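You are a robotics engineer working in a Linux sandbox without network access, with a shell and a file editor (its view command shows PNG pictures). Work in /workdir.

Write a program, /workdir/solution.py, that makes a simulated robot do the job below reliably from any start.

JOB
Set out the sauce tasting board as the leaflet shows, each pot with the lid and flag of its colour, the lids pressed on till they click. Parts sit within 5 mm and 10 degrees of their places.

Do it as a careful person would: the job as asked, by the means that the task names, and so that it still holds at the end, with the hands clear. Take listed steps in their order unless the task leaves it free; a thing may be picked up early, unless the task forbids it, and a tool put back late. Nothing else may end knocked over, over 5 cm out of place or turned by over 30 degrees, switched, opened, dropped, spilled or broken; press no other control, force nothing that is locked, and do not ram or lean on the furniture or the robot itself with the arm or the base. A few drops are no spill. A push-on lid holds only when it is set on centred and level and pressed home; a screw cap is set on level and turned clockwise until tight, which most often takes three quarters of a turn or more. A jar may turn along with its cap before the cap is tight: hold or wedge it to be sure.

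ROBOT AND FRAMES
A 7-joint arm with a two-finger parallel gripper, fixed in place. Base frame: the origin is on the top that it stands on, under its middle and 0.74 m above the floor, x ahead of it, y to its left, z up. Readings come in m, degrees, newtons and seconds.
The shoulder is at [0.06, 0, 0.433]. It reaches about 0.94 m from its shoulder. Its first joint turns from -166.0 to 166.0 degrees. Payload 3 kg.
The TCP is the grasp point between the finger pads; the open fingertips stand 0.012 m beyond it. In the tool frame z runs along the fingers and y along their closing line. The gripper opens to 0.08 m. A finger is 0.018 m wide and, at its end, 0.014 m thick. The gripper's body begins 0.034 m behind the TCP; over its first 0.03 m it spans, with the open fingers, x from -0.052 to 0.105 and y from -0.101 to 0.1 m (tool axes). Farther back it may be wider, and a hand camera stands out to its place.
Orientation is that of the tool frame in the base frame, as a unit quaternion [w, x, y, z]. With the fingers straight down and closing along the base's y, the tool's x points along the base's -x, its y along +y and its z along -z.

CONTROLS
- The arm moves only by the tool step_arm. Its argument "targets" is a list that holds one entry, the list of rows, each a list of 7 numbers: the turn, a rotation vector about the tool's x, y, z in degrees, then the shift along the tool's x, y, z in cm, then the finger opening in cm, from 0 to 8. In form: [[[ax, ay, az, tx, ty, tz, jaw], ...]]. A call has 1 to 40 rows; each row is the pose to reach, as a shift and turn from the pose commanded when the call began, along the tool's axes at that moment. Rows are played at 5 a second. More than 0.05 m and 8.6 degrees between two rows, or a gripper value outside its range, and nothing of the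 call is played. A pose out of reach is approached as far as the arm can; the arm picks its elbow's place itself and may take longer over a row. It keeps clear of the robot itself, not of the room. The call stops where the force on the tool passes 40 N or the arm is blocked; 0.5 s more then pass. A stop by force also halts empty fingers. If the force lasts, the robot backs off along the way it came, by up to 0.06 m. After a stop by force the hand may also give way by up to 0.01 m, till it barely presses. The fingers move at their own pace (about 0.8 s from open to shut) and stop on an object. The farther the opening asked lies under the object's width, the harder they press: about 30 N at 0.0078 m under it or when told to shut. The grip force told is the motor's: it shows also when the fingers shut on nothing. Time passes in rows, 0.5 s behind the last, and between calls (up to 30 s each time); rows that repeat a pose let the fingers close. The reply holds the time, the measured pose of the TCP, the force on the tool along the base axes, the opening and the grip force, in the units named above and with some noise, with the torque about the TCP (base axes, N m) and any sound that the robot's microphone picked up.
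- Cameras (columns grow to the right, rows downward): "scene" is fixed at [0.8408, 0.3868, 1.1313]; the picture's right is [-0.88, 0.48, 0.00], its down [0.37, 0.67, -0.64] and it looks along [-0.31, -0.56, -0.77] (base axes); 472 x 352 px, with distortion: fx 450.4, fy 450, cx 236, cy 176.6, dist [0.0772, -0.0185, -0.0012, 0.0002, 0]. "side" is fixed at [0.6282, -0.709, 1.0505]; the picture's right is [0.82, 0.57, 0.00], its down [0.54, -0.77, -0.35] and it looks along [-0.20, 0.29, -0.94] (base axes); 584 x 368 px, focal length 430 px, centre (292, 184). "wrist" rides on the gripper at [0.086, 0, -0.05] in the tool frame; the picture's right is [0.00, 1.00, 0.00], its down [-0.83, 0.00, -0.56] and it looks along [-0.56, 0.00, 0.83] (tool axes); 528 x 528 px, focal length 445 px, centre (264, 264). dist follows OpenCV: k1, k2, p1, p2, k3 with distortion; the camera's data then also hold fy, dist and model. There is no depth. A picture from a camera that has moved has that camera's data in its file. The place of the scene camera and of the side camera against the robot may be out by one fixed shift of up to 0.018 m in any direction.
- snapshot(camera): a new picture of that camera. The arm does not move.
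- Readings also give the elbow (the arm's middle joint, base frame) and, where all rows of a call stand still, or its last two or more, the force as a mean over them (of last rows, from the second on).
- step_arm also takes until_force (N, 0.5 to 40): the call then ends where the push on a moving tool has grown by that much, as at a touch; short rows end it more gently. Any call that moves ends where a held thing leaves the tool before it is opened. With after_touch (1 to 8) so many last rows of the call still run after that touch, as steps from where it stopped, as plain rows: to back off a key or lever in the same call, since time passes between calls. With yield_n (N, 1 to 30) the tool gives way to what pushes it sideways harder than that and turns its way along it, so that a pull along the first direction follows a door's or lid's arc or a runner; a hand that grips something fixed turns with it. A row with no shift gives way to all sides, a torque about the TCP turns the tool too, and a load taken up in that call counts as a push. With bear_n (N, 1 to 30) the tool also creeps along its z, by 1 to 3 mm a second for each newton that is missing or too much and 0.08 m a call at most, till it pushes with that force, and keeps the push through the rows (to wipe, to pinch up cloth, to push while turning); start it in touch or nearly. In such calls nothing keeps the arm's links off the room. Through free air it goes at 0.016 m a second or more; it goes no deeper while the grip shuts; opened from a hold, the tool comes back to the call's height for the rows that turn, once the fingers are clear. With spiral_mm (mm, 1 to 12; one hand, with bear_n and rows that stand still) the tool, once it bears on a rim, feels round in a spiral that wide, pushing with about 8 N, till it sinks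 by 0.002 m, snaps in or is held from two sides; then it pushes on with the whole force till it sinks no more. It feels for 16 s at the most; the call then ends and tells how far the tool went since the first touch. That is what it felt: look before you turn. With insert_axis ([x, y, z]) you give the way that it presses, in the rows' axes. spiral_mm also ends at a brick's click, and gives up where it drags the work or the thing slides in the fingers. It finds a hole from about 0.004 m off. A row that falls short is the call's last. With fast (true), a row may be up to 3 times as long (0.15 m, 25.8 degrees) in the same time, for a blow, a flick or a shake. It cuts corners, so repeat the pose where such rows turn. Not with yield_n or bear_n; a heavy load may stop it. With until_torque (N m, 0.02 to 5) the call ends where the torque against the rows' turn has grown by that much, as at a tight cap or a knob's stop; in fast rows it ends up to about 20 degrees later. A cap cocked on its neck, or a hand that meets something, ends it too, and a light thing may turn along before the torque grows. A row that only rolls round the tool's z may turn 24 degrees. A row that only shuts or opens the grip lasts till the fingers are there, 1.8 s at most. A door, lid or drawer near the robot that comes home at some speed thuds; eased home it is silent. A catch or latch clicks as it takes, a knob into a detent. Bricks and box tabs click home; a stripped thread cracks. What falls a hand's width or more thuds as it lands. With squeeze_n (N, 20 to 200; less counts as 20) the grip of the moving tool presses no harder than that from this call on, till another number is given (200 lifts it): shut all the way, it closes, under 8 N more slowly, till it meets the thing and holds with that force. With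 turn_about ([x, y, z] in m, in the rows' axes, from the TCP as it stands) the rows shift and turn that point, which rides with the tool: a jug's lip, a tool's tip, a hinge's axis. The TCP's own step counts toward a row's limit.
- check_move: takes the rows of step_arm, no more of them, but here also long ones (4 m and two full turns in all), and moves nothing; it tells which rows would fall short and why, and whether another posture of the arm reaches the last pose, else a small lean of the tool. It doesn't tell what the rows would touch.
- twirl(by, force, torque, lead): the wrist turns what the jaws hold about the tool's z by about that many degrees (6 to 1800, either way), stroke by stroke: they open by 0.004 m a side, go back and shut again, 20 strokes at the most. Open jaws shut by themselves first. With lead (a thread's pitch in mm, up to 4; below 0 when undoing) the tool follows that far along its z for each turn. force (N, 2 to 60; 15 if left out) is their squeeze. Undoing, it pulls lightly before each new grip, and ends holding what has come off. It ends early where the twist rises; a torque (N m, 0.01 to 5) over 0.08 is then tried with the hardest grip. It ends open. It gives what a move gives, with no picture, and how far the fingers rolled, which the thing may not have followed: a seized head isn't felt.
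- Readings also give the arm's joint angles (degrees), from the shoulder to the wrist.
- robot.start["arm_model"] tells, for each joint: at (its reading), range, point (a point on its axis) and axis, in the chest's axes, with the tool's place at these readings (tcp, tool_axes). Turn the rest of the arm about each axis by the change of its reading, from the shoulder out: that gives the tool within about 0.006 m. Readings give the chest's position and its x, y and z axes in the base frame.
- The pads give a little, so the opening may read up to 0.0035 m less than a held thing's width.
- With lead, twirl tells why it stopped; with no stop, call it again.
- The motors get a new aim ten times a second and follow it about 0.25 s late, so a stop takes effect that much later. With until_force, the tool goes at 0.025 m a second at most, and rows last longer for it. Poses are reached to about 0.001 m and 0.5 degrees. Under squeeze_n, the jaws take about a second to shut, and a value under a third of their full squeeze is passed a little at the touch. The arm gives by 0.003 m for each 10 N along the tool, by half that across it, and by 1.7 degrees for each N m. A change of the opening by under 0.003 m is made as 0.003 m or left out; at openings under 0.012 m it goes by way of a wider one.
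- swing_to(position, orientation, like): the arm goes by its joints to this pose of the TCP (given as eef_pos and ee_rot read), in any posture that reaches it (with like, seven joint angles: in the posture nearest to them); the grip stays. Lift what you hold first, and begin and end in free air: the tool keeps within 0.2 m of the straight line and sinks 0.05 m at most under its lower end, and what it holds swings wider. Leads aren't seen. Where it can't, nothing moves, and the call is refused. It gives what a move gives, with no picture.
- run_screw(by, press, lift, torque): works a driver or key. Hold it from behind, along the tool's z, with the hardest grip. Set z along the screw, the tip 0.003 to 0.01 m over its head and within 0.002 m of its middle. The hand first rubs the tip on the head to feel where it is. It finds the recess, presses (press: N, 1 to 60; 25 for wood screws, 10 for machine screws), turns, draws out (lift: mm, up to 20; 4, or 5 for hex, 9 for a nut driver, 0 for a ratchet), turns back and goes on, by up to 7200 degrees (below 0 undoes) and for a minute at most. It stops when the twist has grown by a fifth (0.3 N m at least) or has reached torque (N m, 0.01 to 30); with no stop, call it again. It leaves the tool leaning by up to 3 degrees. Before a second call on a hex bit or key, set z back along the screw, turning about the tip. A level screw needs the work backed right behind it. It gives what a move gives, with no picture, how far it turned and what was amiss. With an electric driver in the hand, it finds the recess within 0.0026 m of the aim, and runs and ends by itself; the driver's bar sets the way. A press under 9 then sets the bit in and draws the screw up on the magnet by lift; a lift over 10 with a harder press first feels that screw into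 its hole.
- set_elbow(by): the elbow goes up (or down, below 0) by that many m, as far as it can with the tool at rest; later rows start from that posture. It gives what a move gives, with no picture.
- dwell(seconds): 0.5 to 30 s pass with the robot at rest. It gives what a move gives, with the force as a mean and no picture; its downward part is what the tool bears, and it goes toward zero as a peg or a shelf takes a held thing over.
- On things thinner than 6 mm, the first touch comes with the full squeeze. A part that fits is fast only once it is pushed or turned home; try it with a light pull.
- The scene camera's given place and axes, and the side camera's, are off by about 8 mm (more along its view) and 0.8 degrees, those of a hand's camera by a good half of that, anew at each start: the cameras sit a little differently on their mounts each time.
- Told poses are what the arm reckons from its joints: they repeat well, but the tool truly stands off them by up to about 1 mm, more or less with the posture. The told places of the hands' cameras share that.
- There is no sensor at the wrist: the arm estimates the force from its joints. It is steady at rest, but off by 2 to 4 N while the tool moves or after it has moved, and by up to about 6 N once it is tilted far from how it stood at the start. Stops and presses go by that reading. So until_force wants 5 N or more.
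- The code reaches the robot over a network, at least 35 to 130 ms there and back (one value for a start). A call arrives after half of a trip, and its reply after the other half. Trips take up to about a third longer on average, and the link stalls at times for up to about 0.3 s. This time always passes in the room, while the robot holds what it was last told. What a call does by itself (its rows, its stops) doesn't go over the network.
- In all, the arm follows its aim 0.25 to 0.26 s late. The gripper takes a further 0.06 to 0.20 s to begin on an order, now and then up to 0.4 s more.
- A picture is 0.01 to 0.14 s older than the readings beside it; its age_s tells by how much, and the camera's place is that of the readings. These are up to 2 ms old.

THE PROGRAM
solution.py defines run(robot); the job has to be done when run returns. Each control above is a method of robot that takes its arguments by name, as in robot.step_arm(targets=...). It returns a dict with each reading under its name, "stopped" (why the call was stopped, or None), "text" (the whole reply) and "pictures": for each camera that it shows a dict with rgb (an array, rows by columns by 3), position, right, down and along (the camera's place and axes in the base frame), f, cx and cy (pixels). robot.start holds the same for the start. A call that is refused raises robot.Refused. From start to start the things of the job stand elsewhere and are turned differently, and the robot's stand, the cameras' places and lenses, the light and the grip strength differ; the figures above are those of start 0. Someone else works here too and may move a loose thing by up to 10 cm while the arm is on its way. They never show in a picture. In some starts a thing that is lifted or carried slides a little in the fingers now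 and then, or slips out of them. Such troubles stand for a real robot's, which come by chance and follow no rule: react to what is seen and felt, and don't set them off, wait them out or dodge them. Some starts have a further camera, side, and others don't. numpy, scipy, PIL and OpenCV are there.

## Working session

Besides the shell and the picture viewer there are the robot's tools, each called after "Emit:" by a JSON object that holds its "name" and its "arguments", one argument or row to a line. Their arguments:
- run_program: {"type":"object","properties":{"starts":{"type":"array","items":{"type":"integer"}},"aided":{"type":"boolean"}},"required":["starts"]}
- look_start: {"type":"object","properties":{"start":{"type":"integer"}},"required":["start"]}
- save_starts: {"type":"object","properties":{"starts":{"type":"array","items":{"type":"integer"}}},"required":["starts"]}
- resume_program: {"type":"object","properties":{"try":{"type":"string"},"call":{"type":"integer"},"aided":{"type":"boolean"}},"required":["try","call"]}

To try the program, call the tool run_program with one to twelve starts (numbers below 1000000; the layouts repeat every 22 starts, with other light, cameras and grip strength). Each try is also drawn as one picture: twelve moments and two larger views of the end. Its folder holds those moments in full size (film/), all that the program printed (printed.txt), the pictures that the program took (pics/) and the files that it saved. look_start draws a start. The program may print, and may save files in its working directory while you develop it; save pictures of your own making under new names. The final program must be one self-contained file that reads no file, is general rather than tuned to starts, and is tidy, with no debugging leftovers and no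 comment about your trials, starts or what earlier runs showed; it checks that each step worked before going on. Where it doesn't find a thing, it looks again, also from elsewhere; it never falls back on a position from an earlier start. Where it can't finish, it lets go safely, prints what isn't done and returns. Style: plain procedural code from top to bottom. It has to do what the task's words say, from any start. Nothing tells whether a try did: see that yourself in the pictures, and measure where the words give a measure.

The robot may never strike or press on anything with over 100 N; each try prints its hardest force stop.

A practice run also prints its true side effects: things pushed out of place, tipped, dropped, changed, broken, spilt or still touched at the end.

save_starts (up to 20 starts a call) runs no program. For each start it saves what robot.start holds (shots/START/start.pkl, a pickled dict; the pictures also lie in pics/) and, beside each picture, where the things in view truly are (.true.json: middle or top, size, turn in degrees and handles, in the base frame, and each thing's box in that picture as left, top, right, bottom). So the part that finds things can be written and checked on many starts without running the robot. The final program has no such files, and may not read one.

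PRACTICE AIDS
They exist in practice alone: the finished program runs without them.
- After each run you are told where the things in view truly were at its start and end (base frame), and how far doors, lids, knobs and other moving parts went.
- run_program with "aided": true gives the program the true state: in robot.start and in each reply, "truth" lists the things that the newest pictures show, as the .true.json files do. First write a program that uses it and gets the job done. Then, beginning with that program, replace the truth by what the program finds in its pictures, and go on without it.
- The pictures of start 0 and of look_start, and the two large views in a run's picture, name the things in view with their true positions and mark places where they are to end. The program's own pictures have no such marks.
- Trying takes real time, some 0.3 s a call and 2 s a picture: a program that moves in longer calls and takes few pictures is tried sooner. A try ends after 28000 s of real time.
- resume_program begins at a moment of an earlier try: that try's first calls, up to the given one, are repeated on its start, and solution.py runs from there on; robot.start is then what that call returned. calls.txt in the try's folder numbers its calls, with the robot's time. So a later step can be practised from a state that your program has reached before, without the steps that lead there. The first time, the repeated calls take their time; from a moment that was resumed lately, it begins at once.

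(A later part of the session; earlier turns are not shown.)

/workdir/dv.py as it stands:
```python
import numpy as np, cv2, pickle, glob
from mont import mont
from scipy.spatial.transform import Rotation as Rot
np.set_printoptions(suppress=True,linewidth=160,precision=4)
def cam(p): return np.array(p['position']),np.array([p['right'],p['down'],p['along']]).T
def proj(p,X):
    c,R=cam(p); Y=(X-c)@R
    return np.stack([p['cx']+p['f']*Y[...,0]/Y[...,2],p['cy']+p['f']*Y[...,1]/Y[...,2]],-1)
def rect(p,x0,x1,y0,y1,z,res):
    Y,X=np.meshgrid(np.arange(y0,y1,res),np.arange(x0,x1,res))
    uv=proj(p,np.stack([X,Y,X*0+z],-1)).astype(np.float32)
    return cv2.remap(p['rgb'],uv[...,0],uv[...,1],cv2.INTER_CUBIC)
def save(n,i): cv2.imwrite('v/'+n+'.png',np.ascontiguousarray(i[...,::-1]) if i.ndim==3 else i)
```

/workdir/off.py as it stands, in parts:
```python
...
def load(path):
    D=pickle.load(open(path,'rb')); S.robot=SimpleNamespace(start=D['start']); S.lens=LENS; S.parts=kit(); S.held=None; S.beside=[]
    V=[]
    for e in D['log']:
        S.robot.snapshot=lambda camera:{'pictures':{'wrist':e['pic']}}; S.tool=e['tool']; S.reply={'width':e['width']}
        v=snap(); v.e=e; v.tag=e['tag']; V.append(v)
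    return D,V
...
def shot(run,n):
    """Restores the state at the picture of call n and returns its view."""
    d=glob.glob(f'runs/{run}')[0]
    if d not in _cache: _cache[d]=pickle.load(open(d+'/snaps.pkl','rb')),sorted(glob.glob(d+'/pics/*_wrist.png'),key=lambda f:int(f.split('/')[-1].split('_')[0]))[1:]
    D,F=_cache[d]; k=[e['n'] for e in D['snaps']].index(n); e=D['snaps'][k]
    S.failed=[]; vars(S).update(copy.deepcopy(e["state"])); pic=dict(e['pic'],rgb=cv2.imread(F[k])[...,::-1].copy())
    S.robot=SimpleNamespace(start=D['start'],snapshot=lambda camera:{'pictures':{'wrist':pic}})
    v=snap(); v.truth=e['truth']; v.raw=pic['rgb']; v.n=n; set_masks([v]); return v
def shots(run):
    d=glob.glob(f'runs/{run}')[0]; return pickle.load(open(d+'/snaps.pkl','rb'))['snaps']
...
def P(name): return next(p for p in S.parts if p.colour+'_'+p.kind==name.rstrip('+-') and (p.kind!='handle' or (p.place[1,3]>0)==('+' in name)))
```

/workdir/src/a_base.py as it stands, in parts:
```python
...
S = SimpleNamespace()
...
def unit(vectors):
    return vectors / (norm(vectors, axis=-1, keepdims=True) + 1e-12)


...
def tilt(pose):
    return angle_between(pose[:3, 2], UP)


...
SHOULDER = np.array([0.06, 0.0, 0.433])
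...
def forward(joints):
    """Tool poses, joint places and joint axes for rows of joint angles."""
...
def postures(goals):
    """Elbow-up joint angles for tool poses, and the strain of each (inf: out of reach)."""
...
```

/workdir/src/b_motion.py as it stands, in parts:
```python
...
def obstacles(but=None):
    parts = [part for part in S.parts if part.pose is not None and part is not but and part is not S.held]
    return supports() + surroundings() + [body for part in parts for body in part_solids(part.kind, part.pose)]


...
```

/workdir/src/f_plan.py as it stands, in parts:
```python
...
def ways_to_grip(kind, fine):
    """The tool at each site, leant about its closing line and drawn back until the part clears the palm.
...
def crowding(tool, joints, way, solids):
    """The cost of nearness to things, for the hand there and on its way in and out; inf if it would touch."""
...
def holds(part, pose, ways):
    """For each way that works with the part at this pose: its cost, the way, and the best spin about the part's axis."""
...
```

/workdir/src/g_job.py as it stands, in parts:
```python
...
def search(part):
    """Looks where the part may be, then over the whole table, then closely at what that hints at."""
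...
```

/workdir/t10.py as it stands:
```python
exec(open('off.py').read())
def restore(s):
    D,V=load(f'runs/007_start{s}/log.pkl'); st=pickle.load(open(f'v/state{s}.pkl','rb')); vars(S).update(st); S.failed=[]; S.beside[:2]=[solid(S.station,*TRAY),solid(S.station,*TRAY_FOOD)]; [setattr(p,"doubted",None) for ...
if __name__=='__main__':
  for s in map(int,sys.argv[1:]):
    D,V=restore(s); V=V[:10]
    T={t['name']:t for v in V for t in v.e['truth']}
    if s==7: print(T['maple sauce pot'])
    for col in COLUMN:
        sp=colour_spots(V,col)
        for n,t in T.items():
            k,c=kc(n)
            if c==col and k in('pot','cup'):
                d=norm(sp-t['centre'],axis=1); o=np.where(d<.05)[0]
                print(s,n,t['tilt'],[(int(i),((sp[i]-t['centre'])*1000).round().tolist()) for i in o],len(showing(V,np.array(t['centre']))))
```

```bash
cd /workdir && cat src/z_dev.py build.py ed.py rep.py lg.sh off.py t35.py t31.py t20.py; ls runs | tail -30
```

```text
# ================= development logging (not part of the final program)
import pickle, copy, traceback, time
_L = SimpleNamespace(t=0, n=0, snaps=[], truth=[], f=None, depth=0)
_NAMES={'maple':'yellow','ginger':'orange','chilli':'red','herb':'green','celery':'green','carrot':'orange','board':'black'}
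_MID={'pot':.021,'lid':.006,'cup':.0452,'flag':.04,'handle':.0355}
def _log(*a):
    _L.f.write(f'{_L.t:6.1f} #{_L.n} '+' '*_L.depth+' '.join(map(str,a))+'\n'); _L.f.flush()
def _v(x,k=1000,d=1): return '['+' '.join(f'{k*a:.{d}f}' for a in x)+']'
def _nm(p): return p.colour+'_'+p.kind+(('+' if p.place[1,3]>0 else '-') if p.kind=='handle' else '')
def _err(p,pose):
    if pose is None: return 'LOST'
    m=apply(pose,UP*_MID[p.kind]); s=f'at {_v(m,1000,0)} tilt {tilt(pose):.0f}'
    T=[t for t in _L.truth if t['name'].split()[-1]==p.kind and _NAMES.get(t['name'].split()[0],t['name'].split()[0])==p.colour and 'centre' in t]
    if not T: return s
    t=min(T,key=lambda t:norm(t['centre']-m)); return s+f" err {_v(m-t['centre'])} ttilt {t['tilt']}"
class _R:
    def __init__(s,r): s.r=r; s.start=r.start; s.Refused=r.Refused
    def __getattr__(s,name):
        def call(**k):
            _L.n+=1
            try: r=getattr(s.r,name)(**k)
            except Exception as e: _log('!!REFUSED',name,e); raise
            _L.t=r.get('t',_L.t)
            if name=='snapshot':
                _L.truth=r.get('truth',[]); p=r['pictures']['wrist']
                _L.snaps.append(dict(n=_L.n,pic={a:b for a,b in p.items() if a!='rgb'},truth=_L.truth,state=copy.deepcopy({a:b for a,b in vars(S).items() if a!='robot'})))
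            elif name=='check_move':
                if 'fall short' in r['text']: _log('check:',r['text'][:300].replace('\n','|'))
            else:
                extra=[l for l in r['text'].split('\n') if 'heard' in l or 'out of reach' in l]; o={a:b for a,b in k.items() if a not in('targets','position','orientation','like')}
                _log('.',name[:5],len(k['targets'][0]) if 'targets' in k else '',o or '',_v(r['eef_pos']),'F',_v(r['contact_force'],1,0),f"w{r['width']*1000:.1f}",'q',_v(r['joint angles'],1,0),('!' if not o else '')+'STOP '+r['stopped'][:150] if r['stopped'] else '',[e[:150] for e in extra] or '')
                if 'spiral_mm' in k: _log('   ',r['text'][:400].replace('\n','|'))
            return r
        return call
def _wrap(name,before=None,after=None):
    f=globals()[name]
    def g(*a,**k):
        c=before(*a,**k) if before else None
        _L.depth+=1
        try: r=f(*a,**k)
        finally: _L.depth-=1
        if after: after(r,c,*a,**k)
        return r
    globals()[name]=g
def _d(a,b): d=inv(a)@b; return _v(d[:3,3])+_v(rotvec(d),1)
_wrap('spot_board',None,lambda r,c,*a:_log('spot_board',round(r[0],2)))
_wrap('calibrate',None,lambda r,c,*a:_log('calibrate',r,'lens',_d(LENS,S.lens),'board',_d(np.eye(4),S.board)))
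_wrap('see_board',None,lambda r,c,v,pv:_log('see_board','!NONE' if r is None else _d(pv,r@inv(S.board)@pv)+' total '+_d(S.station,r)+f' {on_edges(board_model,v,r):.2f}'))
_wrap('see_held',lambda v,*a:S.grip,lambda r,c,v,*a:_log('see_held',_d(np.eye(4),inv(S.grip)@c),S.dbg[1],_err(S.held,v.tool@inv(S.grip))))
def _cb(p): _L.fs=-9; return p.pose
_wrap('confirm',_cb,lambda r,c,p:_log('confirm' if r else '!confirm',_nm(p),f'{S.dbg:.2f}',_err(p,p.pose),'moved '+_v(heart(p.kind,p.pose)-heart(p.kind,c)) if r else 'was '+_err(p,c),'inplace'*int(in_place(p))))
_wrap('fit',None,lambda r,c,p,v,ps,re:r[1] is not None and _log('. fit',_nm(p),len(ps),f'{r[0]:.2f}',_err(p,r[1])))
_wrap('find_parts',None,lambda r,c,v:_log('find_parts',len(v),'lost:',[_nm(p) for p in S.parts if p.pose is None]))
_wrap('carry_out',lambda p:_log('== PLAN',_nm(p.part),'final' if p.final else 'PARK',f'cost {p.cost:.1f} lean {180-tilt(p.part.pose@p.grip):.0f},{180-tilt(p.target@p.grip):.0f}','FINE'*p.way.fine),None)
_wrap('insert',lambda p:len(_L.snaps),lambda r,c,p:_log('insert' if r else '!insert',_nm(p.part),'pecks',len(_L.snaps)-c-1,'click'*S.clicked))
for _n in ('lose','press_lid'): _wrap(_n,lambda p,n=_n:_log('!'+n,_nm(p)))
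_wrap('swing',lambda g:_log('!swingheld x' if S.held else 'swing'))
_wrap('put_aside',lambda:_log('!put_aside x'))
_wrap('find_board_again',lambda:_log('!board_again x'))
_wrap('correct_height',lambda r:abs(r)>.001 and _log('correct_height',round(r*1000,1)))
_wrap('travel',None,lambda r,c,g:r or _log('!travel failed'))
_run=run
def run(robot):
    _L.f=open('log.txt','w'); t0=time.time()
    try: _run(_R(robot))
    except Exception: _log('!!EXC',traceback.format_exc()); print(traceback.format_exc()[-600:])
    finally:
        _log('END',[_nm(p) for p in S.parts if not done(p)],f'real {time.time()-t0:.0f}s pics {len(_L.snaps)}')
        pickle.dump(dict(start={k:v for k,v in robot.start.items() if k!='pictures'},snaps=_L.snaps),open('snaps.pkl','wb'))
import sys,glob,re
dev=len(sys.argv)<2
parts=[open(f).read().strip('\n') for f in sorted(glob.glob('src/[a-y]_*.py'))]
s='\n\n\n'.join(parts)+'\n'
if dev: s+=open('src/z_dev.py').read()
else: s=re.sub(r'.*S\.dbg.*\n','',s)
open('solution.py','w').write(s); compile(s,'solution.py','exec'); print(len(s.split('\n')),'lines')
def sub(f,a,b):
    f='src/'+F[f]; s=open(f).read(); assert s.count(a)==1,(f,a,s.count(a)); open(f,'w').write(s.replace(a,b))
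def between(f,a,b,new):
    f='src/'+F[f]; s=open(f).read(); i=s.index(a); j=s.index(b,i) if b else len(s); open(f,'w').write(s[:i]+new+s[j:])
import os
F={n[0]:n for n in os.listdir('src') if n.endswith('.py')}
import sys,glob,re
for d in sorted(glob.glob(f'runs/{sys.argv[1]}*'),key=lambda d:int(d.split('start')[1])):
    try: L=open(d+'/log.txt').read().split('\n')
    except FileNotFoundError: continue
    o=[]
    def nm(n): return n[0]+n.split('_')[1][0].upper()
    for l in L:
        m=re.search(r'#(\d+) +insert (\S+) pecks (\S+) ?(click)?',l)
        if m: o.append(nm(m[2])+(m[3] if m[3]!='1' else '')+('(noclick)' if 'lid' in m[2] and not m[4] else '')); continue
        m=re.search(r'#(\d+) +(!+\w+) (\S*)',l)
        if m: o.append(f"{m[2]}:{nm(m[3]) if re.match(r'(yel|ora|red|gre|bla)',m[3]) else ''}#{m[1]}"); continue
        m=re.search(r'#(\d+) .*!STOP (.*)',l)
        if m: o.append(f"[{'SLIP' if 'left the' in m[2] else m[2][:50]}#{m[1]}]"); continue
        m=re.search(r'#(\d+) .*(heard: (?!snap)\w+|out of reach)',l)
        if m: o.append(f"[{m[2]}#{m[1]}]"); continue
        m=re.search(r'#(\d+) .*PLAN (\S+) PARK',l)
        if m: o.append(f"park:{nm(m[2])}#{m[1]}"); continue
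        m=re.search(r'#(\d+) .*find_parts (\d+) lost: \[(.+)\]',l)
        if m: o.append(f"lost{m[2]}:{''.join(nm(x) for x in re.findall(r'[a-z_]+',m[3]))}#{m[1]}")
    print(d.split('start')[1],'|',' '.join(o),'|',L[-2].strip(),'swings',sum(l.endswith(' swing') for l in L))
#!/bin/bash
# lg.sh RUN from to : log lines
awk -v a=$2 -v b=$3 '{n=substr($2,2)+0; if(n>=a&&n<=b)print}' runs/$1/log.txt | cut -c8-${4:-230} | sed 's/ q \[[^]]*\]//; s/stopped in row/row/; s/: the force on the tool changed.*//; s/until_force/uf/'
import os; os.environ['OMP_NUM_THREADS']='1'; os.environ['OPENBLAS_NUM_THREADS']='1'
import pickle,time,sys,glob
from dv import mont,save
for f in sorted(glob.glob('src/[a-y]_*.py')): exec(compile(open(f).read(),f,'exec'))
np.set_printoptions(suppress=True,linewidth=170,precision=2)
def load(path):
    D=pickle.load(open(path,'rb')); S.robot=SimpleNamespace(start=D['start']); S.lens=LENS; S.parts=kit(); S.held=None; S.beside=[]
    V=[]
    for e in D['log']:
        S.robot.snapshot=lambda camera:{'pictures':{'wrist':e['pic']}}; S.tool=e['tool']; S.reply={'width':e['width']}
        v=snap(); v.e=e; v.tag=e['tag']; V.append(v)
    return D,V
SV=(0,1,2,4,5,6,7,8,9,10,11,12)
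NAMES={'maple':'yellow','ginger':'orange','chilli':'red','herb':'green','celery':'green','carrot':'orange','board':'black'}
def kc(n): w=n.split(); return w[-1],NAMES.get(w[0],w[0])
MID={'pot':.021,'lid':.006,'cup':.0455,'flag':.04,'handle':.0355}
def draw(v,kind,pose,size=None,W=400,gain=1):
    px,n=drawn(v,pose,BOARD_LINES if kind=='board' else outline(v,kind,pose,0.003)); px=px[(abs(px-264)<270).all(1)]
    if len(px)==0: px=np.array([[0,0],[528,528.]])
    c=(px.min(0)+px.max(0))/2; size=size or int(np.ptp(px,axis=0).max()+40); z=W/size
    i=cv2.warpAffine(np.clip(v.rgb*gain,0,255).astype(np.uint8),np.array([[z,0,W/2-z*c[0]],[0,z,W/2-z*c[1]]]),(W,W),flags=cv2.INTER_CUBIC)
    for p in (px-c)*z+W/2: cv2.circle(i,tuple(np.clip(p,-999,999).round().astype(int).tolist()),1,(0,255,255),-1)
    return i
import copy
_cache={}
def shot(run,n):
    """Restores the state at the picture of call n and returns its view."""
    d=glob.glob(f'runs/{run}')[0]
    if d not in _cache: _cache[d]=pickle.load(open(d+'/snaps.pkl','rb')),sorted(glob.glob(d+'/pics/*_wrist.png'),key=lambda f:int(f.split('/')[-1].split('_')[0]))[1:]
    D,F=_cache[d]; k=[e['n'] for e in D['snaps']].index(n); e=D['snaps'][k]
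    S.failed=[]; vars(S).update(copy.deepcopy(e["state"])); pic=dict(e['pic'],rgb=cv2.imread(F[k])[...,::-1].copy())
    S.robot=SimpleNamespace(start=D['start'],snapshot=lambda camera:{'pictures':{'wrist':pic}})
    v=snap(); v.truth=e['truth']; v.raw=pic['rgb']; v.n=n; set_masks([v]); return v
def shots(run):
    d=glob.glob(f'runs/{run}')[0]; return pickle.load(open(d+'/snaps.pkl','rb'))['snaps']
def true_of(v,p,near):
    T=[t for t in v.truth if kc(t['name'])==(p.kind,p.colour)]
    return min(T,key=lambda t:norm(t['centre']-near),default=None)
def P(name): return next(p for p in S.parts if p.colour+'_'+p.kind==name.rstrip('+-') and (p.kind!='handle' or (p.place[1,3]>0)==('+' in name)))
exec(open('t13.py').read())
for a in sys.argv[1:]:
    run,*n=a.split(':'); run=run.replace('_','_start'); v=shot(run,int(n[0]) if n else shots(run)[-1]['n']); t0=time.time(); print(a,dry(),f'{time.time()-t0:.0f}s')
exec(open('t14.py').read())
ims=[]
for a in sys.argv[1:]:
    run,nm=a.split(':'); run=run.replace('_','_start'); N=[e['n'] for e in shots(run)][-9:]
    V=[shot(run,n) for n in N]; p=P(nm)
    print(a,'base',heart(p.kind,p.pose)*1e3,'station',apply(inv(S.station),heart(p.kind,p.pose))*1000,'axis',p.pose[:3,2])
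    why(p,p.pose,True); pk=holds(p,p.pose,ways_to_grip(p.kind,True)); print(' picks',len(pk),[(round(c,1),round(angle_between(-w.pose[:3,2],UP))) for c,w,s in pk][:8])
    v=showing(V,heart(p.kind,p.pose)); ims.append(draw(v[0],p.kind,p.pose,size=330,W=400))
save('a',mont(ims,3))
exec(open('off.py').read())
ims=[]
for a in sys.argv[1:]:
    run,n,*nm=a.split(':'); run=run.replace('_','_start'); v=shot(run,int(n)); p=P(nm[0]) if nm else S.held; pose=v.tool@inv(S.grip) if p is S.held else p.pose
    v.rgb=v.raw.astype(np.float32); i=v.raw.copy()
    if pose is not None:
      for q in drawn(v,pose,outline(v,p.kind,pose,.003))[0]: cv2.circle(i,tuple(np.clip(q,-999,999).round().astype(int).tolist()),0,(0,255,255),-1)
    cv2.putText(i,a,(5,15),0,.5,(255,255,0)); ims.append(i)
save('a',mont(ims,min(3,len(ims))))
013_start5
013_start8
014_start15
014_start17
014_start18
014_start19
014_start21
014_start6
015_start0
016_start0
017_start0
018_start0
018_start1
018_start10
018_start12
018_start13
018_start14
018_start16
018_start18
018_start20
018_start7
018_start8
018_start9
019_start14
019_start18
019_start2
019_start20
019_start21
019_start5
019_start8
```

```bash
cd /workdir && python3 rep.py 019 && grep -n "blocked" runs/019_start18/log.txt | cut -c1-260; cat t13.py t14.py
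```

```text
2 | oP rP [SLIP#70] !lose:yP#70 yP gP oL [SLIP#140] !lose:gL#140 !travel:#140 !insert:gL#140 gL yL rL yF rF oF gF2 gC oC bH bH !confirm:oF#373 oF2 | 781.1 #459 END [] real 1362s pics 119 swings 3
5 | oP gP yP rP oL gL3 yL rL2 yF2 rF oF gF gC [SLIP#271] !lose:oC#271 oC bH bH | 632.2 #359 END [] real 1230s pics 91 swings 1
8 | oP rP gP park:gC#79 yP gL oL rL yL yF rF gF oF gC park:oC#264 park:oC#278 oC bH bH | 663.1 #372 END [] real 1262s pics 91 swings 1
14 | rP oP gP yP !lose:oL#103 rL2 oL3 gL yL yF rF oF gF oC park:gC#277 park:gC#291 gC bH bH | 709.0 #383 END [] real 1305s pics 95 swings 2
18 | lost9:oF#35 rP yP oP gP gL3 oL rL2 yL rF gF yF !lose:oF#299 !insert:oF#299 [stopped in row 11: the arm was blocked; the comman#313] !travel:#313 [stopped in row 8: the arm was blocked; the command#333] !travel:#333 | 866.7 #401 END ['orange_flag', 'green_cup', 'orange_cup', 'black_handle-', 'black_handle+'] real 1531s pics 104 swings 11
20 | gP rP oP yP oL yL2 [SLIP#139] !lose:gL#139 gL rL yF rF oF gF park:oC#254 park:oC#267 oC park:gC#296 !confirm:gC#300 park:gC#310 park:gC#324 gC bH bH | 749.1 #415 END [] real 1356s pics 101 swings 0
21 | gP oP yP park:rP#79 rP gL yL oL rL yF2 rF oF gF oC park:gC#263 gC bH bH2 | 673.5 #356 END [] real 1207s pics 89 swings 0
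443: 735.5 #313  . step_ 11  [378.5 78.4 392.0] F [1 0 -1] w80.0 q [60 -60 -47 162 -44 64 -164] !STOP stopped in row 11: the arm was blocked; the commanded pose is now the measured one 
454: 763.1 #333  . step_ 17  [319.1 -72.1 411.5] F [-1 2 -1] w80.0 q [47 -62 -52 150 -32 98 -14] !STOP stopped in row 8: the arm was blocked; the commanded pose is now the measured one 
__name__='x'; exec(open('t10.py').read())
def dry():
    o=[]
    for kind in BODIES:
        for n in range(10):
            L=[p for p in S.parts if p.kind==kind and not in_place(p) and p.pose is not None]
            if not L: break
            pl=cheapest(plan_move(p,False) for p in L) or cheapest(plan_move(p,True) for p in L) or cheapest(plan_clearing(p) for p in L)
            if not pl: o.append(f'{[p.colour for p in L]}{kind} NONE'); break
            p=pl.part; a,b=p.pose@pl.grip,pl.target@pl.grip
            if pl.cost>3.5 or not pl.final: o.append(f"{p.colour[0]}{p.kind[0].upper()}{'' if pl.final else '*PARK*'}{'FINE'*pl.way.fine} {pl.cost:.1f}({180-tilt(a):.0f},{180-tilt(b):.0f})")
            believe(p,pl.target)
    return ' '.join(o)
if sys.argv[0]=='t13.py':
  for s in map(int,sys.argv[1:]):
    D,V=restore(s); t0=time.time()
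    print(s,dry(),f'{time.time()-t0:.0f}s')
__name__='x'; exec(open('t10.py').read())
from collections import Counter
def names(but): return ['table','mat','board','frack','hrack','stand','foot','post','tray','food','leaf']+[q.colour[0]+q.kind for q in S.parts if q.pose is not None and q is not but for b in part_solids(q.kind,q.pose)]
def why(p,pose,fine=False):
    spins=np.array([turn(z=a) for a in range(0,360,15 if p.kind in ROUND else 180)]); sol=obstacles(but=p); N=names(p); R=[]; nr=0
    for k,w in enumerate(ways_to_grip(p.kind,fine)):
        tools=pose@spins@w.pose; ok=(-tools[:,2,2]>.34)&(tools[:,2,0]>-.6)&(abs(tools[:,2,1])<.75)
        if not ok.any(): continue
        J,st=postures(tools[ok])
        for i,t,j,c in zip(np.where(ok)[0],tools[ok],J,st):
            if c==np.inf: nr+=1; continue
            lifted=shift(z=.05)@t; stops=[t,t@shift(z=-.03),t@shift(z=-.06),shift(z=.025)@t,lifted,raised(lifted,.17)]
            a=gaps(swept(np.vstack(fingers(w.opening)),stops[:2]),sol); b=gaps(swept(PALM,stops),sol)
            R.append((min(a.min(),b.min()-.002),f'  way{k} b{angle_between(-w.pose[:3,2],UP):.0f} spin{i} lean{180-tilt(t):.0f} strain{c:.1f} tips {N[a.argmin()]} {a.min()*1e3:.0f} palm {N[b.argmin()]} {b.min()*1e3:.0f}'))
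    print(' unreachable',nr,'reachable',len(R)); [print(r[1]) for r in sorted(R,reverse=True)[:4]]
if sys.argv[0]=='t14.py':
  for s,i in ((1,0),(7,12),(8,0),(11,14),(12,3),(12,6)):
    D,V=restore(s); p=S.parts[i]
    for q in S.parts[:i]: q.pose=S.board@q.place
    print(s,p.colour,p.kind,'base',heart(p.kind,p.pose),'station',apply(inv(S.station),heart(p.kind,p.pose))*1000,'axis',(inv(S.station)@p.pose)[:3,2])
    why(p,p.pose); 
    if i==14: why(p,S.board@p.place)
```

```bash
cd /workdir && grep -h "blocked" runs/*/log.txt | cut -c1-220; python3 - <<'E'
import pickle
D=pickle.load(open('runs/019_start18/snaps.pkl','rb'))
m=D['start']['arm_model']
for k in m: print(k,m[k])
print({k:v for k,v in D['start'].items() if k not in('arm_model','truth','text')})
E
```

```text
 198.4 #105  . step_ 11 {'until_force': 6} [444.5 -706.6 68.5] F [-2 2 -2] w49.5 q [-34 85 -38 57 -34 37 -68] STOP stopped in row 6: the arm was blocked (forearm on something outside); the commanded pose is now the measu
 735.5 #313  . step_ 11  [378.5 78.4 392.0] F [1 0 -1] w80.0 q [60 -60 -47 162 -44 64 -164] !STOP stopped in row 11: the arm was blocked; the commanded pose is now the measured one 
 763.1 #333  . step_ 17  [319.1 -72.1 411.5] F [-1 2 -1] w80.0 q [47 -62 -52 150 -32 98 -14] !STOP stopped in row 8: the arm was blocked; the commanded pose is now the measured one 
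at [15.19, -10.58, 2.24, 149.02, 0.58, 41.58, 16.92]
range [[-164.0, 164.0], [-99.0, 99.0], [-164.0, 164.0], [6.0, 174.0], [-164.0, 164.0], [-33.0, 179.0], [-209.0, 119.0]]
point [[0.06, 0.0, 0.0], [0.06, 0.0, 0.0], [0.004, -0.0152, 0.3107], [0.0814, 0.0092, 0.3258], [0.3839, 0.1022, 0.0932], [0.3839, 0.1022, 0.0932], [0.468, 0.1278, -0.0139]]
axis [[0.0, 0.0, 1.0], [-0.262, 0.9651, 0.0], [-0.1771, -0.0481, 0.983], [-0.299, 0.9542, -0.0072], [0.6346, 0.1932, -0.7483], [-0.2918, 0.9565, -0.0005], [-0.0002, -0.0006, -1.0]]
slides [False, False, False, False, False, False, False]
tcp [0.468, 0.1277, -0.1139]
tool_axes [[-1.0, -0.0008, 0.0002], [-0.0008, 1.0, -0.0006], [-0.0002, -0.0006, -1.0]]
{'stopped': None, 't': 0.0, 'eef_pos': [0.4679, 0.1277, 0.3192], 'ee_rot': [0.0, 0.0, 1.0, 0.0], 'contact_force': [0.0, 0.0, 0.0], 'moment': [0.0, 0.0, 0.0], 'width': 0.08, 'finger_force': 0.2, 'joint angles': [15.2, -10.6, 2.2, 149.0, 0.6, 41.6, 16.9], 'elbow': [0.081, 0.009, 0.759], 'chest position': [0.0, -0.0001, 0.4329], 'chest axes': [[1.0, 0.0, 0.0], [0.0, 1.0, 0.0], [0.0, 0.0, 1.0]]}
```

```bash
cd /workdir && awk '{n=substr($2,2)+0; if(n>=296&&n<=340)print}' runs/019_start18/log.txt | cut -c1-220; ls runs/019_start18 runs/019_start18/film; sed -n 313,314p runs/019_start18/calls.txt
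```

```text
 689.1 #296   . step_ 7 {'until_force': 8} [251.5 254.1 110.2] F [0 0 -2] w34.7 q [-15 37 47 149 -9 39 -138]  
 689.1 #297   see_held [5.9 -0.1 4.4][-0.1 0.7 0.1] [0.45, 0.5, 0.45, 0.25, 0.32] at [220 254 88] tilt 1 err [-11.4 0.5 0.4] ttilt 19
 689.1 #297   see_board [-0.1 -0.0 0.1][0.0 0.0 0.1] total [0.1 -0.4 0.4][-0.1 0.0 -0.3] 0.52
 692.4 #298   . step_ 20 {'until_force': 6} [249.6 252.9 95.9] F [-0 1 -1] w34.7 q [-13 39 44 148 -10 37 -138] STOP stopped in row 10: the force on the tool changed by as much as was asked; the commanded pose now lies on
 692.4 #298   peck 2.0
 700.8 #299   . step_ 3 {'bear_n': 10, 'spiral_mm': 3.5, 'insert_axis': [0.6328627984164432, 0.006190266725316909, 0.774239213020354]} [250.2 252.7 83.6] F [0 1 -2] w0.0 q [-11 43 42 145 -12 40 -138] STOP stopped in row 
 700.8 #299       t: 700.8|eef_pos: [0.2502, 0.2527, 0.0836]|ee_rot: [0.005, 0.935, 0.016, -0.355]|contact_force: [0.0, 0.7, -1.6]|mean force: [2.59, 0.99, 5.23]|moment: [-0.16, 0.12, -0.03]|width: 0.0|finger_force: 32.9
 700.8 #299   !lose orange_flag
 700.8 #299   spiral 14.3
 700.8 #299  !insert orange_flag pecks 12 
 703.0 #300  . step_ 7  [250.3 252.7 83.6] F [-0 1 -2] w13.0 q [-11 43 42 145 -12 40 -138]  
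 705.1 #301  . step_ 7  [290.2 254.7 129.1] F [-0 1 -3] w13.0 q [-17 37 48 142 -8 50 -141]  
 705.1 #301  swing
 707.5 #302   . step_ 7  [355.4 255.8 299.5] F [1 0 -0] w80.0 q [-38 18 71 132 6 77 -148]  
 714.0 #303   . swing   [191.5 301.3 300.4] F [1 -0 -1] w80.0 q [55 -27 10 168 22 39 87]  
 715.4 #304  . step_ 3  [191.5 301.9 298.7] F [1 0 -1] w80.0 q [55 -27 11 168 22 39 87]  
 719.2 #307  . step_ 13  [229.1 231.3 308.0] F [1 0 -1] w80.0 q [60 -24 -8 161 -0 62 8]  
 723.8 #310  . step_ 17  [321.9 226.6 297.9] F [1 -0 0] w80.0 q [68 -26 -29 165 -33 38 -93]  
 723.8 #311 see_board [-0.1 0.5 -1.0][0.0 -0.1 0.3] total [-0.0 0.1 -0.6][-0.0 -0.1 0.0] 0.87
 723.8 #311  . fit yellow_lid 1 0.19 at [268 183 63] tilt 1 err [0.5 0.6 0.5] ttilt 0
 723.8 #311  . fit orange_lid 1 0.17 at [267 254 62] tilt 1 err [0.4 0.6 0.3] ttilt 0
 723.8 #311  . fit red_lid 1 0.17 at [267 326 62] tilt 1 err [0.5 0.3 0.4] ttilt 0
 723.8 #311  . fit green_lid 1 0.18 at [267 398 62] tilt 1 err [-0.0 -0.1 -0.0] ttilt 0
 723.8 #311  . fit orange_cup 1 0.13 at [350 174 56] tilt 1 err [0.5 0.4 1.2] ttilt 0
 723.8 #311  . fit yellow_flag 1 0.22 at [217 183 62] tilt 4 err [0.1 0.9 0.2] ttilt 4
 723.8 #311  . fit orange_flag 1 -0.58 at [238 288 -48] tilt 6 err [36.5 7.4 -86.1] ttilt 90
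 723.8 #311  . fit orange_flag 1 -0.38 at [186 232 45] tilt 7 err [-14.8 -49.3 7.4] ttilt 90
 723.8 #311  . fit orange_flag 1 -0.40 at [164 327 46] tilt 1 err [-36.9 46.1 8.2] ttilt 90
 723.8 #311  . fit orange_flag 1 -0.58 at [147 390 1] tilt 3 err [-54.1 109.1 -37.2] ttilt 90
 723.8 #311  . fit orange_flag 1 -0.58 at [149 139 1] tilt 2 err [-52.2 -142.4 -37.1] ttilt 90
 723.8 #311  . fit orange_flag 1 -0.43 at [191 226 58] tilt 1 err [-9.9 -54.9 19.6] ttilt 90
 723.8 #311  . fit red_flag 1 0.15 at [220 326 62] tilt 2 err [1.4 -0.1 0.5] ttilt 0
 723.8 #311  . fit green_flag 1 0.20 at [219 398 62] tilt 0 err [-0.1 0.3 0.1] ttilt 0
 723.8 #311  . fit orange_flag 894 0.24 at [201 281 39] tilt 90 err [0.3 0.3 0.7] ttilt 90
 723.8 #311 find_parts 3 lost: []
 735.5 #313  . step_ 11  [378.5 78.4 392.0] F [1 0 -1] w80.0 q [60 -60 -47 162 -44 64 -164] !STOP stopped in row 11: the arm was blocked; the commanded pose is now the measured one 
 735.5 #313 !travel failed
 735.5 #314  swing
 737.0 #315   . step_ 2  [378.5 78.4 392.0] F [1 0 -1] w80.0 q [60 -60 -47 162 -44 64 -164]  
 739.7 #316   . swing   [368.0 401.9 319.6] F [1 -2 -0] w80.0 q [55 2 -2 135 0 42 -177]  
 741.1 #317  . step_ 3  [368.2 401.6 319.8] F [1 -2 -0] w80.0 q [55 1 -2 135 0 42 -177]  
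 744.5 #320  . step_ 11  [327.8 685.8 391.0] F [-0 -0 -1] w80.0 q [62 31 8 83 -6 57 -173]  
 750.1 #323  . step_ 22  [263.6 609.4 410.5] F [0 1 1] w80.0 q [73 19 -6 96 17 68 -21]  
 753.1 #324  . step_ 12  [234.5 569.9 410.7] F [0 1 -1] w80.0 q [79 15 -13 102 24 74 57]  
 756.3 #327  . step_ 10  [201.5 289.6 344.1] F [1 2 -1] w80.0 q [75 -31 -17 161 4 56 58]  
 759.7 #330  . step_ 11  [302.0 -9.2 411.9] F [0 0 -1] w80.0 q [49 -46 -45 150 -19 99 25]  
 763.1 #333  . step_ 17  [319.1 -72.1 411.5] F [-1 2 -1] w80.0 q [47 -62 -52 150 -32 98 -14] !STOP stopped in row 8: the arm was blocked; the commanded pose is now the measured one 
 763.1 #333 !travel failed
 763.1 #334  swing
 764.7 #335   . step_ 2  [319.2 -72.1 411.6] F [-1 2 -1] w80.0 q [47 -62 -52 150 -32 98 -14]  
 767.2 #336   . swing   [336.4 158.8 319.9] F [2 1 0] w80.0 q [31 -32 -0 168 -2 44 -83]  
 768.6 #337  . step_ 3  [336.3 158.8 319.8] F [2 1 0] w80.0 q [31 -32 -0 168 -2 44 -83]  
 772.0 #340  . step_ 11  [297.5 444.6 392.8] F [2 -0 -0] w80.0 q [39 -2 24 125 -5 64 -34]  
runs/019_start18:
calls.txt
film
film.png
log.txt
pics
printed.txt
snaps.pkl
solution.py

runs/019_start18/film:
00_0s.png
01_22s.png
02_88s.png
03_115s.png
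04_151s.png
05_189s.png
06_264s.png
07_332s.png
08_413s.png
09_521s.png
10_753s.png
11_867s.png
313 735.5 s step_arm
314 735.7 s snapshot
```

View /workdir/runs/019_start18/film.png

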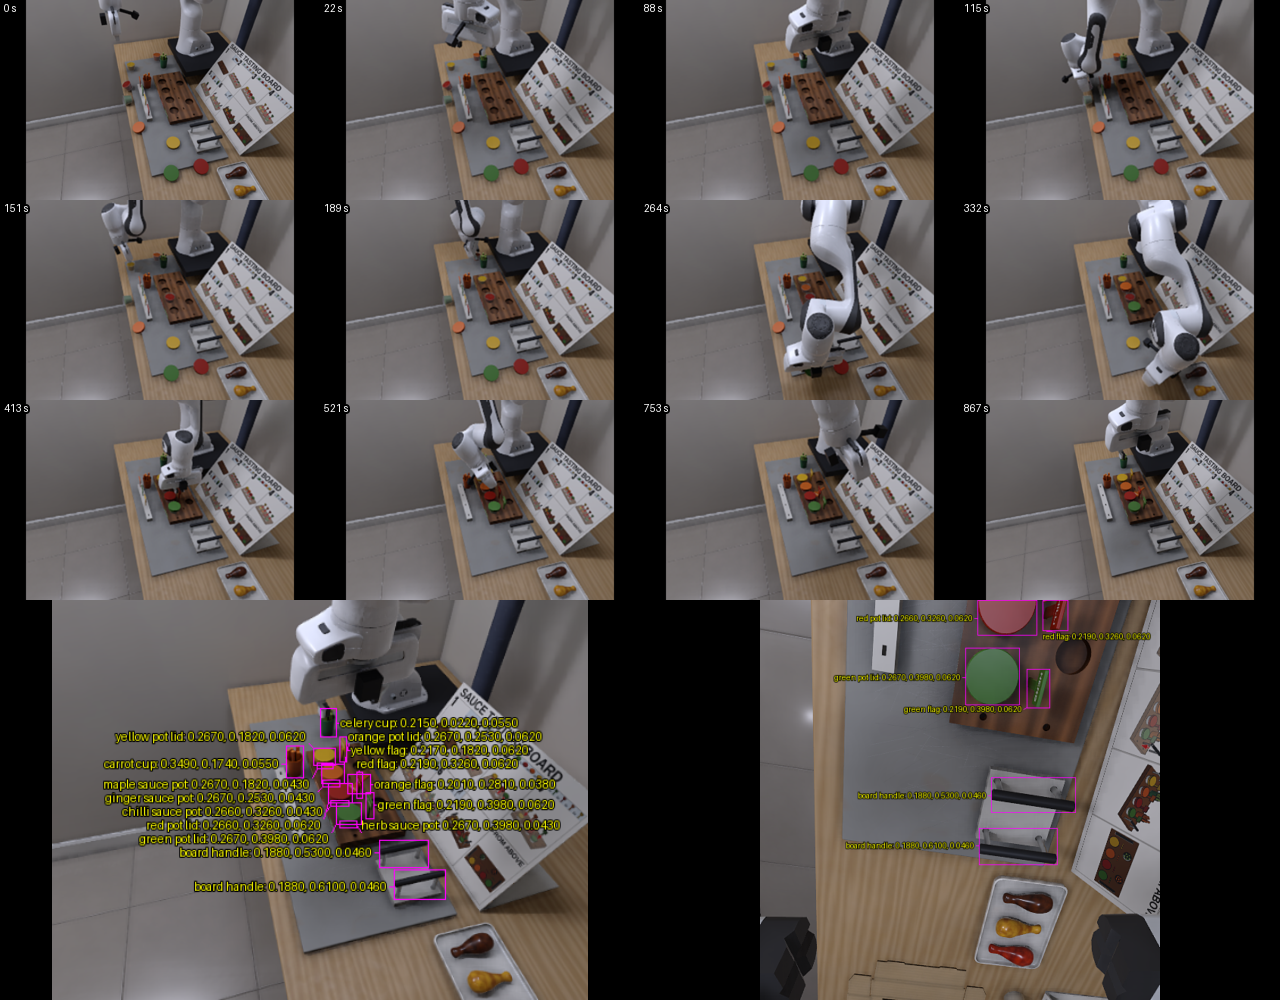

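```bash
cd /workdir && cat > t40.py <<'E'
exec(open('off.py').read())
import re
for d in sorted(glob.glob('runs/'+sys.argv[1]+'*')):
    try: D=pickle.load(open(d+'/snaps.pkl','rb'))
    except Exception: continue
    S.robot=SimpleNamespace(start=D['start'])
    Q=[];N=[]
    for l in open(d+'/log.txt'):
        m=re.search(r'#(\d+) .* q \[([^\]]*)\]',l)
        if m: Q.append(list(map(float,m[2].split()))); N.append(int(m[1]))
    Q=np.array(Q); _,pl,_=forward(Q); el=pl[:,3]; wr=pl[:,5]
    out=unit((wr-SHOULDER)*[1,1,0]); back=-((el-SHOULDER)*out).sum(1); side=np.abs(np.cross(out,el-SHOULDER)[:,2])
    k=Q[:,1].argmin(); j=el[:,0].argmin(); i=side.argmax()
    print(d[5:],'minq2',Q[k,:4],'#',N[k],'elbow',el[k].round(2),'| minx',el[j].round(2),N[j],'| side',el[i].round(2),Q[i,:4],N[i], 'n<-35:',(Q[:,1]<-35).sum())
E
python3 t40.py 01[89]
```

```text
018_start0 minq2 [-22. -53.  26. 165.] # 314 elbow [-0.12  0.11  0.68] | minx [-0.12  0.01  0.7 ] 284 | side [-0.12  0.11  0.68] [-22. -53.  26. 165.] 314 n<-35: 14
018_start1 minq2 [-51. -72.  48. 163.] # 12 elbow [-0.07  0.26  0.58] | minx [-0.12 -0.04  0.7 ] 373 | side [-0.07  0.26  0.58] [-51. -72.  48. 163.] 12 n<-35: 10
018_start10 minq2 [-22. -54.  26. 166.] # 12 elbow [-0.12  0.11  0.68] | minx [-0.12  0.11  0.68] 12 | side [-0.12  0.11  0.68] [-22. -54.  26. 166.] 12 n<-35: 6
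018_start12 minq2 [-50. -72.  48. 163.] # 12 elbow [-0.08  0.26  0.58] | minx [-0.13  0.03  0.7 ] 453 | side [-0.08  0.26  0.58] [-50. -72.  48. 163.] 12 n<-35: 9
018_start13 minq2 [-22. -53.  25. 166.] # 12 elbow [-0.12  0.11  0.68] | minx [-0.12  0.11  0.68] 12 | side [-0.12  0.11  0.68] [-22. -53.  25. 166.] 12 n<-35: 5
018_start14 minq2 [-26. -48.  29. 161.] # 12 elbow [-0.09  0.12  0.7 ] | minx [-0.09  0.08  0.71] 313 | side [-0.09  0.12  0.7 ] [-26. -48.  29. 161.] 12 n<-35: 5
018_start16 minq2 [-10. -52.  14. 168.] # 12 elbow [-0.13  0.05  0.69] | minx [-0.13  0.05  0.69] 12 | side [0.2  0.18 0.67] [ 72.  43. -94. 149.] 113 n<-35: 6
018_start18 minq2 [ 31. -82. -62. 158.] # 28 elbow [-0.17 -0.22  0.52] | minx [-0.19  0.07  0.64] 352 | side [-0.17 -0.22  0.51] [ 31. -82. -63. 158.] 374 n<-35: 26
018_start20 minq2 [-20. -46.  23. 162.] # 12 elbow [-0.09  0.09  0.71] | minx [-0.1   0.08  0.71] 404 | side [-0.09  0.09  0.71] [-20. -46.  23. 162.] 12 n<-35: 4
018_start7 minq2 [ -0. -52.   5. 168.] # 12 elbow [-0.14  0.01  0.69] | minx [-0.14  0.01  0.69] 12 | side [-0.08 -0.12  0.7 ] [ 15. -37. -68. 142.] 422 n<-35: 8
018_start8 minq2 [ 70. -32.  24. 153.] # 374 elbow [-0.01 -0.09  0.74] | minx [-0.01 -0.09  0.74] 374 | side [-0.01 -0.09  0.74] [ 70. -32.  24. 153.] 374 n<-35: 0
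018_start9 minq2 [-50. -73.  48. 163.] # 12 elbow [-0.08  0.26  0.58] | minx [-0.12  0.12  0.68] 424 | side [-0.08  0.26  0.58] [-50. -73.  48. 163.] 12 n<-35: 9
019_start14 minq2 [-26. -48.  29. 162.] # 12 elbow [-0.09  0.12  0.7 ] | minx [-0.09  0.12  0.7 ] 12 | side [-0.09  0.12  0.7 ] [-26. -48.  29. 162.] 12 n<-35: 2
019_start18 minq2 [ 31. -81. -62. 158.] # 393 elbow [-0.16 -0.22  0.52] | minx [-0.18  0.04  0.65] 6 | side [-0.16 -0.22  0.52] [ 31. -81. -62. 158.] 393 n<-35: 22
019_start2 minq2 [-23. -55.  27. 166.] # 12 elbow [-0.12  0.12  0.67] | minx [-0.12  0.12  0.67] 12 | side [-0.12  0.12  0.67] [-23. -55.  27. 166.] 12 n<-35: 12
019_start20 minq2 [-27. -48.  30. 161.] # 396 elbow [-0.09  0.12  0.7 ] | minx [-0.09  0.09  0.71] 12 | side [ 0.21 -0.19  0.65] [-66.  36.  45. 165.] 377 n<-35: 2
019_start21 minq2 [-39. -43.  33. 158.] # 337 elbow [-0.04  0.14  0.71] | minx [-0.06  0.07  0.73] 12 | side [-0.04  0.14  0.71] [-39. -43.  33. 158.] 337 n<-35: 2
019_start5 minq2 [-49. -67.  48. 161.] # 12 elbow [-0.07  0.24  0.61] | minx [-0.12  0.12  0.68] 340 | side [-0.07  0.24  0.61] [-49. -67.  48. 161.] 12 n<-35: 7
019_start8 minq2 [-64. -39. 143. 146.] # 341 elbow [-0.    0.25  0.64] | minx [-0.12  0.06  0.7 ] 345 | side [-0.12  0.06  0.7 ] [  5. -39.  65. 160.] 345 n<-35: 3
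```

```bash
cd /workdir && grep -n "PLAN" runs/019_start18/log.txt | cut -c1-120 | tail -6; grep -n "PLAN.*flag" runs/018_start18/log.txt | cut -c1-120; cat t10.py | head -30; cat > t41.py <<'E'
exec(open('t14.py').read())
run,n,nm=sys.argv[1].split(':'); run=run.replace('_','_start')
n=max(e['n'] for e in shots(run) if e['n']<=int(n)); v=shot(run,n); p=P(nm)
W=ways_to_grip(p.kind,len(sys.argv)>2)
for lab,pose in (('pick',p.pose),('put',S.board@p.place)):
    print(lab)
    for c,w,s in holds(p,pose,W):
        t=pose@s@w.pose; j,st=postures([t])
        print('  w%.0f'%(w.width*1e3),'lean %.0f'%(180-tilt(t)),'camz %.2f'%t[2,0],'cost %.1f'%c,'site',w.cost,'blind %.1f'%w.blind,'strain %.1f'%st[0],j[0].round(),'crowd %.1f'%crowding(t,j[0],w,obstacles(but=p)))
E
python3 t41.py 019_18:243:orange_flag
```

```text
205: 322.4 #154 == PLAN red_lid final cost 0.3 lean 16,0 
230: 358.2 #174 == PLAN yellow_lid final cost 2.3 lean 12,12 
250: 388.2 #191 == PLAN red_flag final cost 0.0 lean 0,0 
268: 415.1 #207 == PLAN green_flag final cost 0.2 lean 12,12 
287: 441.5 #223 == PLAN yellow_flag final cost 4.8 lean 24,24 
306: 467.8 #239 == PLAN orange_flag final cost 5.0 lean 36,36 
233: 371.0 #191 == PLAN red_flag final cost 0.0 lean 0,0 
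257: 400.1 #210 == PLAN green_flag final cost 0.2 lean 12,12 
289: 438.3 #235 == PLAN yellow_flag final cost 4.9 lean 24,24 
308: 467.0 #251 == PLAN orange_flag final cost 5.0 lean 36,36 
exec(open('off.py').read())
def restore(s):
    D,V=load(f'runs/007_start{s}/log.pkl'); st=pickle.load(open(f'v/state{s}.pkl','rb')); vars(S).update(st); S.failed=[]; S.beside[:2]=[solid(S.station,*TRAY),solid(S.station,*TRAY_FOOD)]; [setattr(p,"doubted",None) for p in S.parts]; return D,V
if __name__=='__main__':
  for s in map(int,sys.argv[1:]):
    D,V=restore(s); V=V[:10]
    T={t['name']:t for v in V for t in v.e['truth']}
    if s==7: print(T['maple sauce pot'])
    for col in COLUMN:
        sp=colour_spots(V,col)
        for n,t in T.items():
            k,c=kc(n)
            if c==col and k in('pot','cup'):
                d=norm(sp-t['centre'],axis=1); o=np.where(d<.05)[0]
                print(s,n,t['tilt'],[(int(i),((sp[i]-t['centre'])*1000).round().tolist()) for i in o],len(showing(V,np.array(t['centre']))))
pick
  w35 lean 36 camz -0.59 cost 1.0 site 3 blind 0.0 strain 0.0 [  24.   34.    1.  130.   16.   52. -172.] crowd 0.0
  w35 lean 36 camz 0.59 cost 0.8 site 3 blind 8.0 strain 0.0 [ 24.  34.   1. 130.  16.  52.   8.] crowd 0.0
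  w35 lean 48 camz 0.74 cost 1.5 site 3 blind 8.0 strain 0.0 [ 22.  41.   1. 120.  16.  67.   8.] crowd 0.0
  w35 lean 60 camz 0.87 cost 2.3 site 3 blind 8.0 strain 0.0 [ 20.  48.   1. 109.  15.  81.   8.] crowd 0.0
put
  w4 lean 12 camz -0.21 cost 3.5 site 0.0 blind 0.0 strain 0.0 [  52.   21.   -0.  160.  -40.   11. -177.] crowd 2.7
  w4 lean 0 camz 0.00 cost 0.5 site 0.0 blind 0.0 strain 0.0 [ 58.  23.  -0. 167.   0. -10. -32.] crowd 0.0
  w4 lean 12 camz 0.21 cost 0.2 site 0.0 blind 0.0 strain 0.0 [ 69.  21. -11. 162. -17.   8. -14.] crowd 0.0
  w4 lean 24 camz 0.41 cost 4.1 site 0.0 blind 3.8 strain 0.0 [ 64.  22.  -4. 155. -24.  26.  -6.] crowd 3.7
  w35 lean 36 camz -0.59 cost 1.0 site 3 blind 0.0 strain 0.0 [  43.   23.    4.  150.   39.   40. -170.] crowd 0.0
  w35 lean 36 camz 0.59 cost 0.9 site 3 blind 8.0 strain 0.0 [ 43.  23.   4. 150.  39.  40.  10.] crowd 0.0
  w35 lean 48 camz 0.74 cost 1.8 site 3 blind 8.0 strain 0.0 [ 39.  30.   3. 143.  36.  53.   8.] crowd 0.3
```

```bash
cd /workdir && ./lg.sh 019_start14 96 108 200; grep -n "40 N\|passed" runs/019_start20/log.txt | cut -c1-250; cat runs/019_start20/printed.txt | tail -5
```

```text
#97   . step_ 13  [496.6 -123.5 81.5] F [-0 1 0] w71.1  
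#99  confirm orange_lid 0.13 at [496 -123 16] tilt 0 err [0.6 -0.2 0.0] ttilt 0 moved [0.7 -0.1 0.0] 
#100  . step_ 15 {'uf': 9} [497.3 -124.3 22.6] F [1 -1 3] w71.1  
#101  . step_ 7 {'squeeze_n': 40} [497.2 -124.6 22.6] F [2 -1 -0] w60.4 STOP row 1: the force on the tool passed its limit at 40 N (the readings are from a
#102  . step_ 7  [497.5 -124.7 62.5] F [1 0 -1] w56.6  
#103  . step_ 10 {'uf': 6} [495.6 -123.3 23.2] F [1 2 1] w56.6  
#103  !lose orange_lid
#104  . step_ 7  [495.6 -123.2 23.1] F [1 1 1] w69.9  
#105  . step_ 6  [496.3 -123.1 83.5] F [-1 0 -1] w69.9  
#107  . step_ 24  [506.4 -48.7 298.7] F [0 -0 -1] w79.8  
#108  swing
113: 176.4 #100  . step_ 15 {'until_force': 9} [524.3 -147.0 22.3] F [-0 1 1] w71.4 q [-27 44 5 129 -27 8 -21] STOP stopped in row 15: the force on the tool passed its limit at 40 N (the readings are from after the stop); the commanded pose is now th
The board is set out.
```

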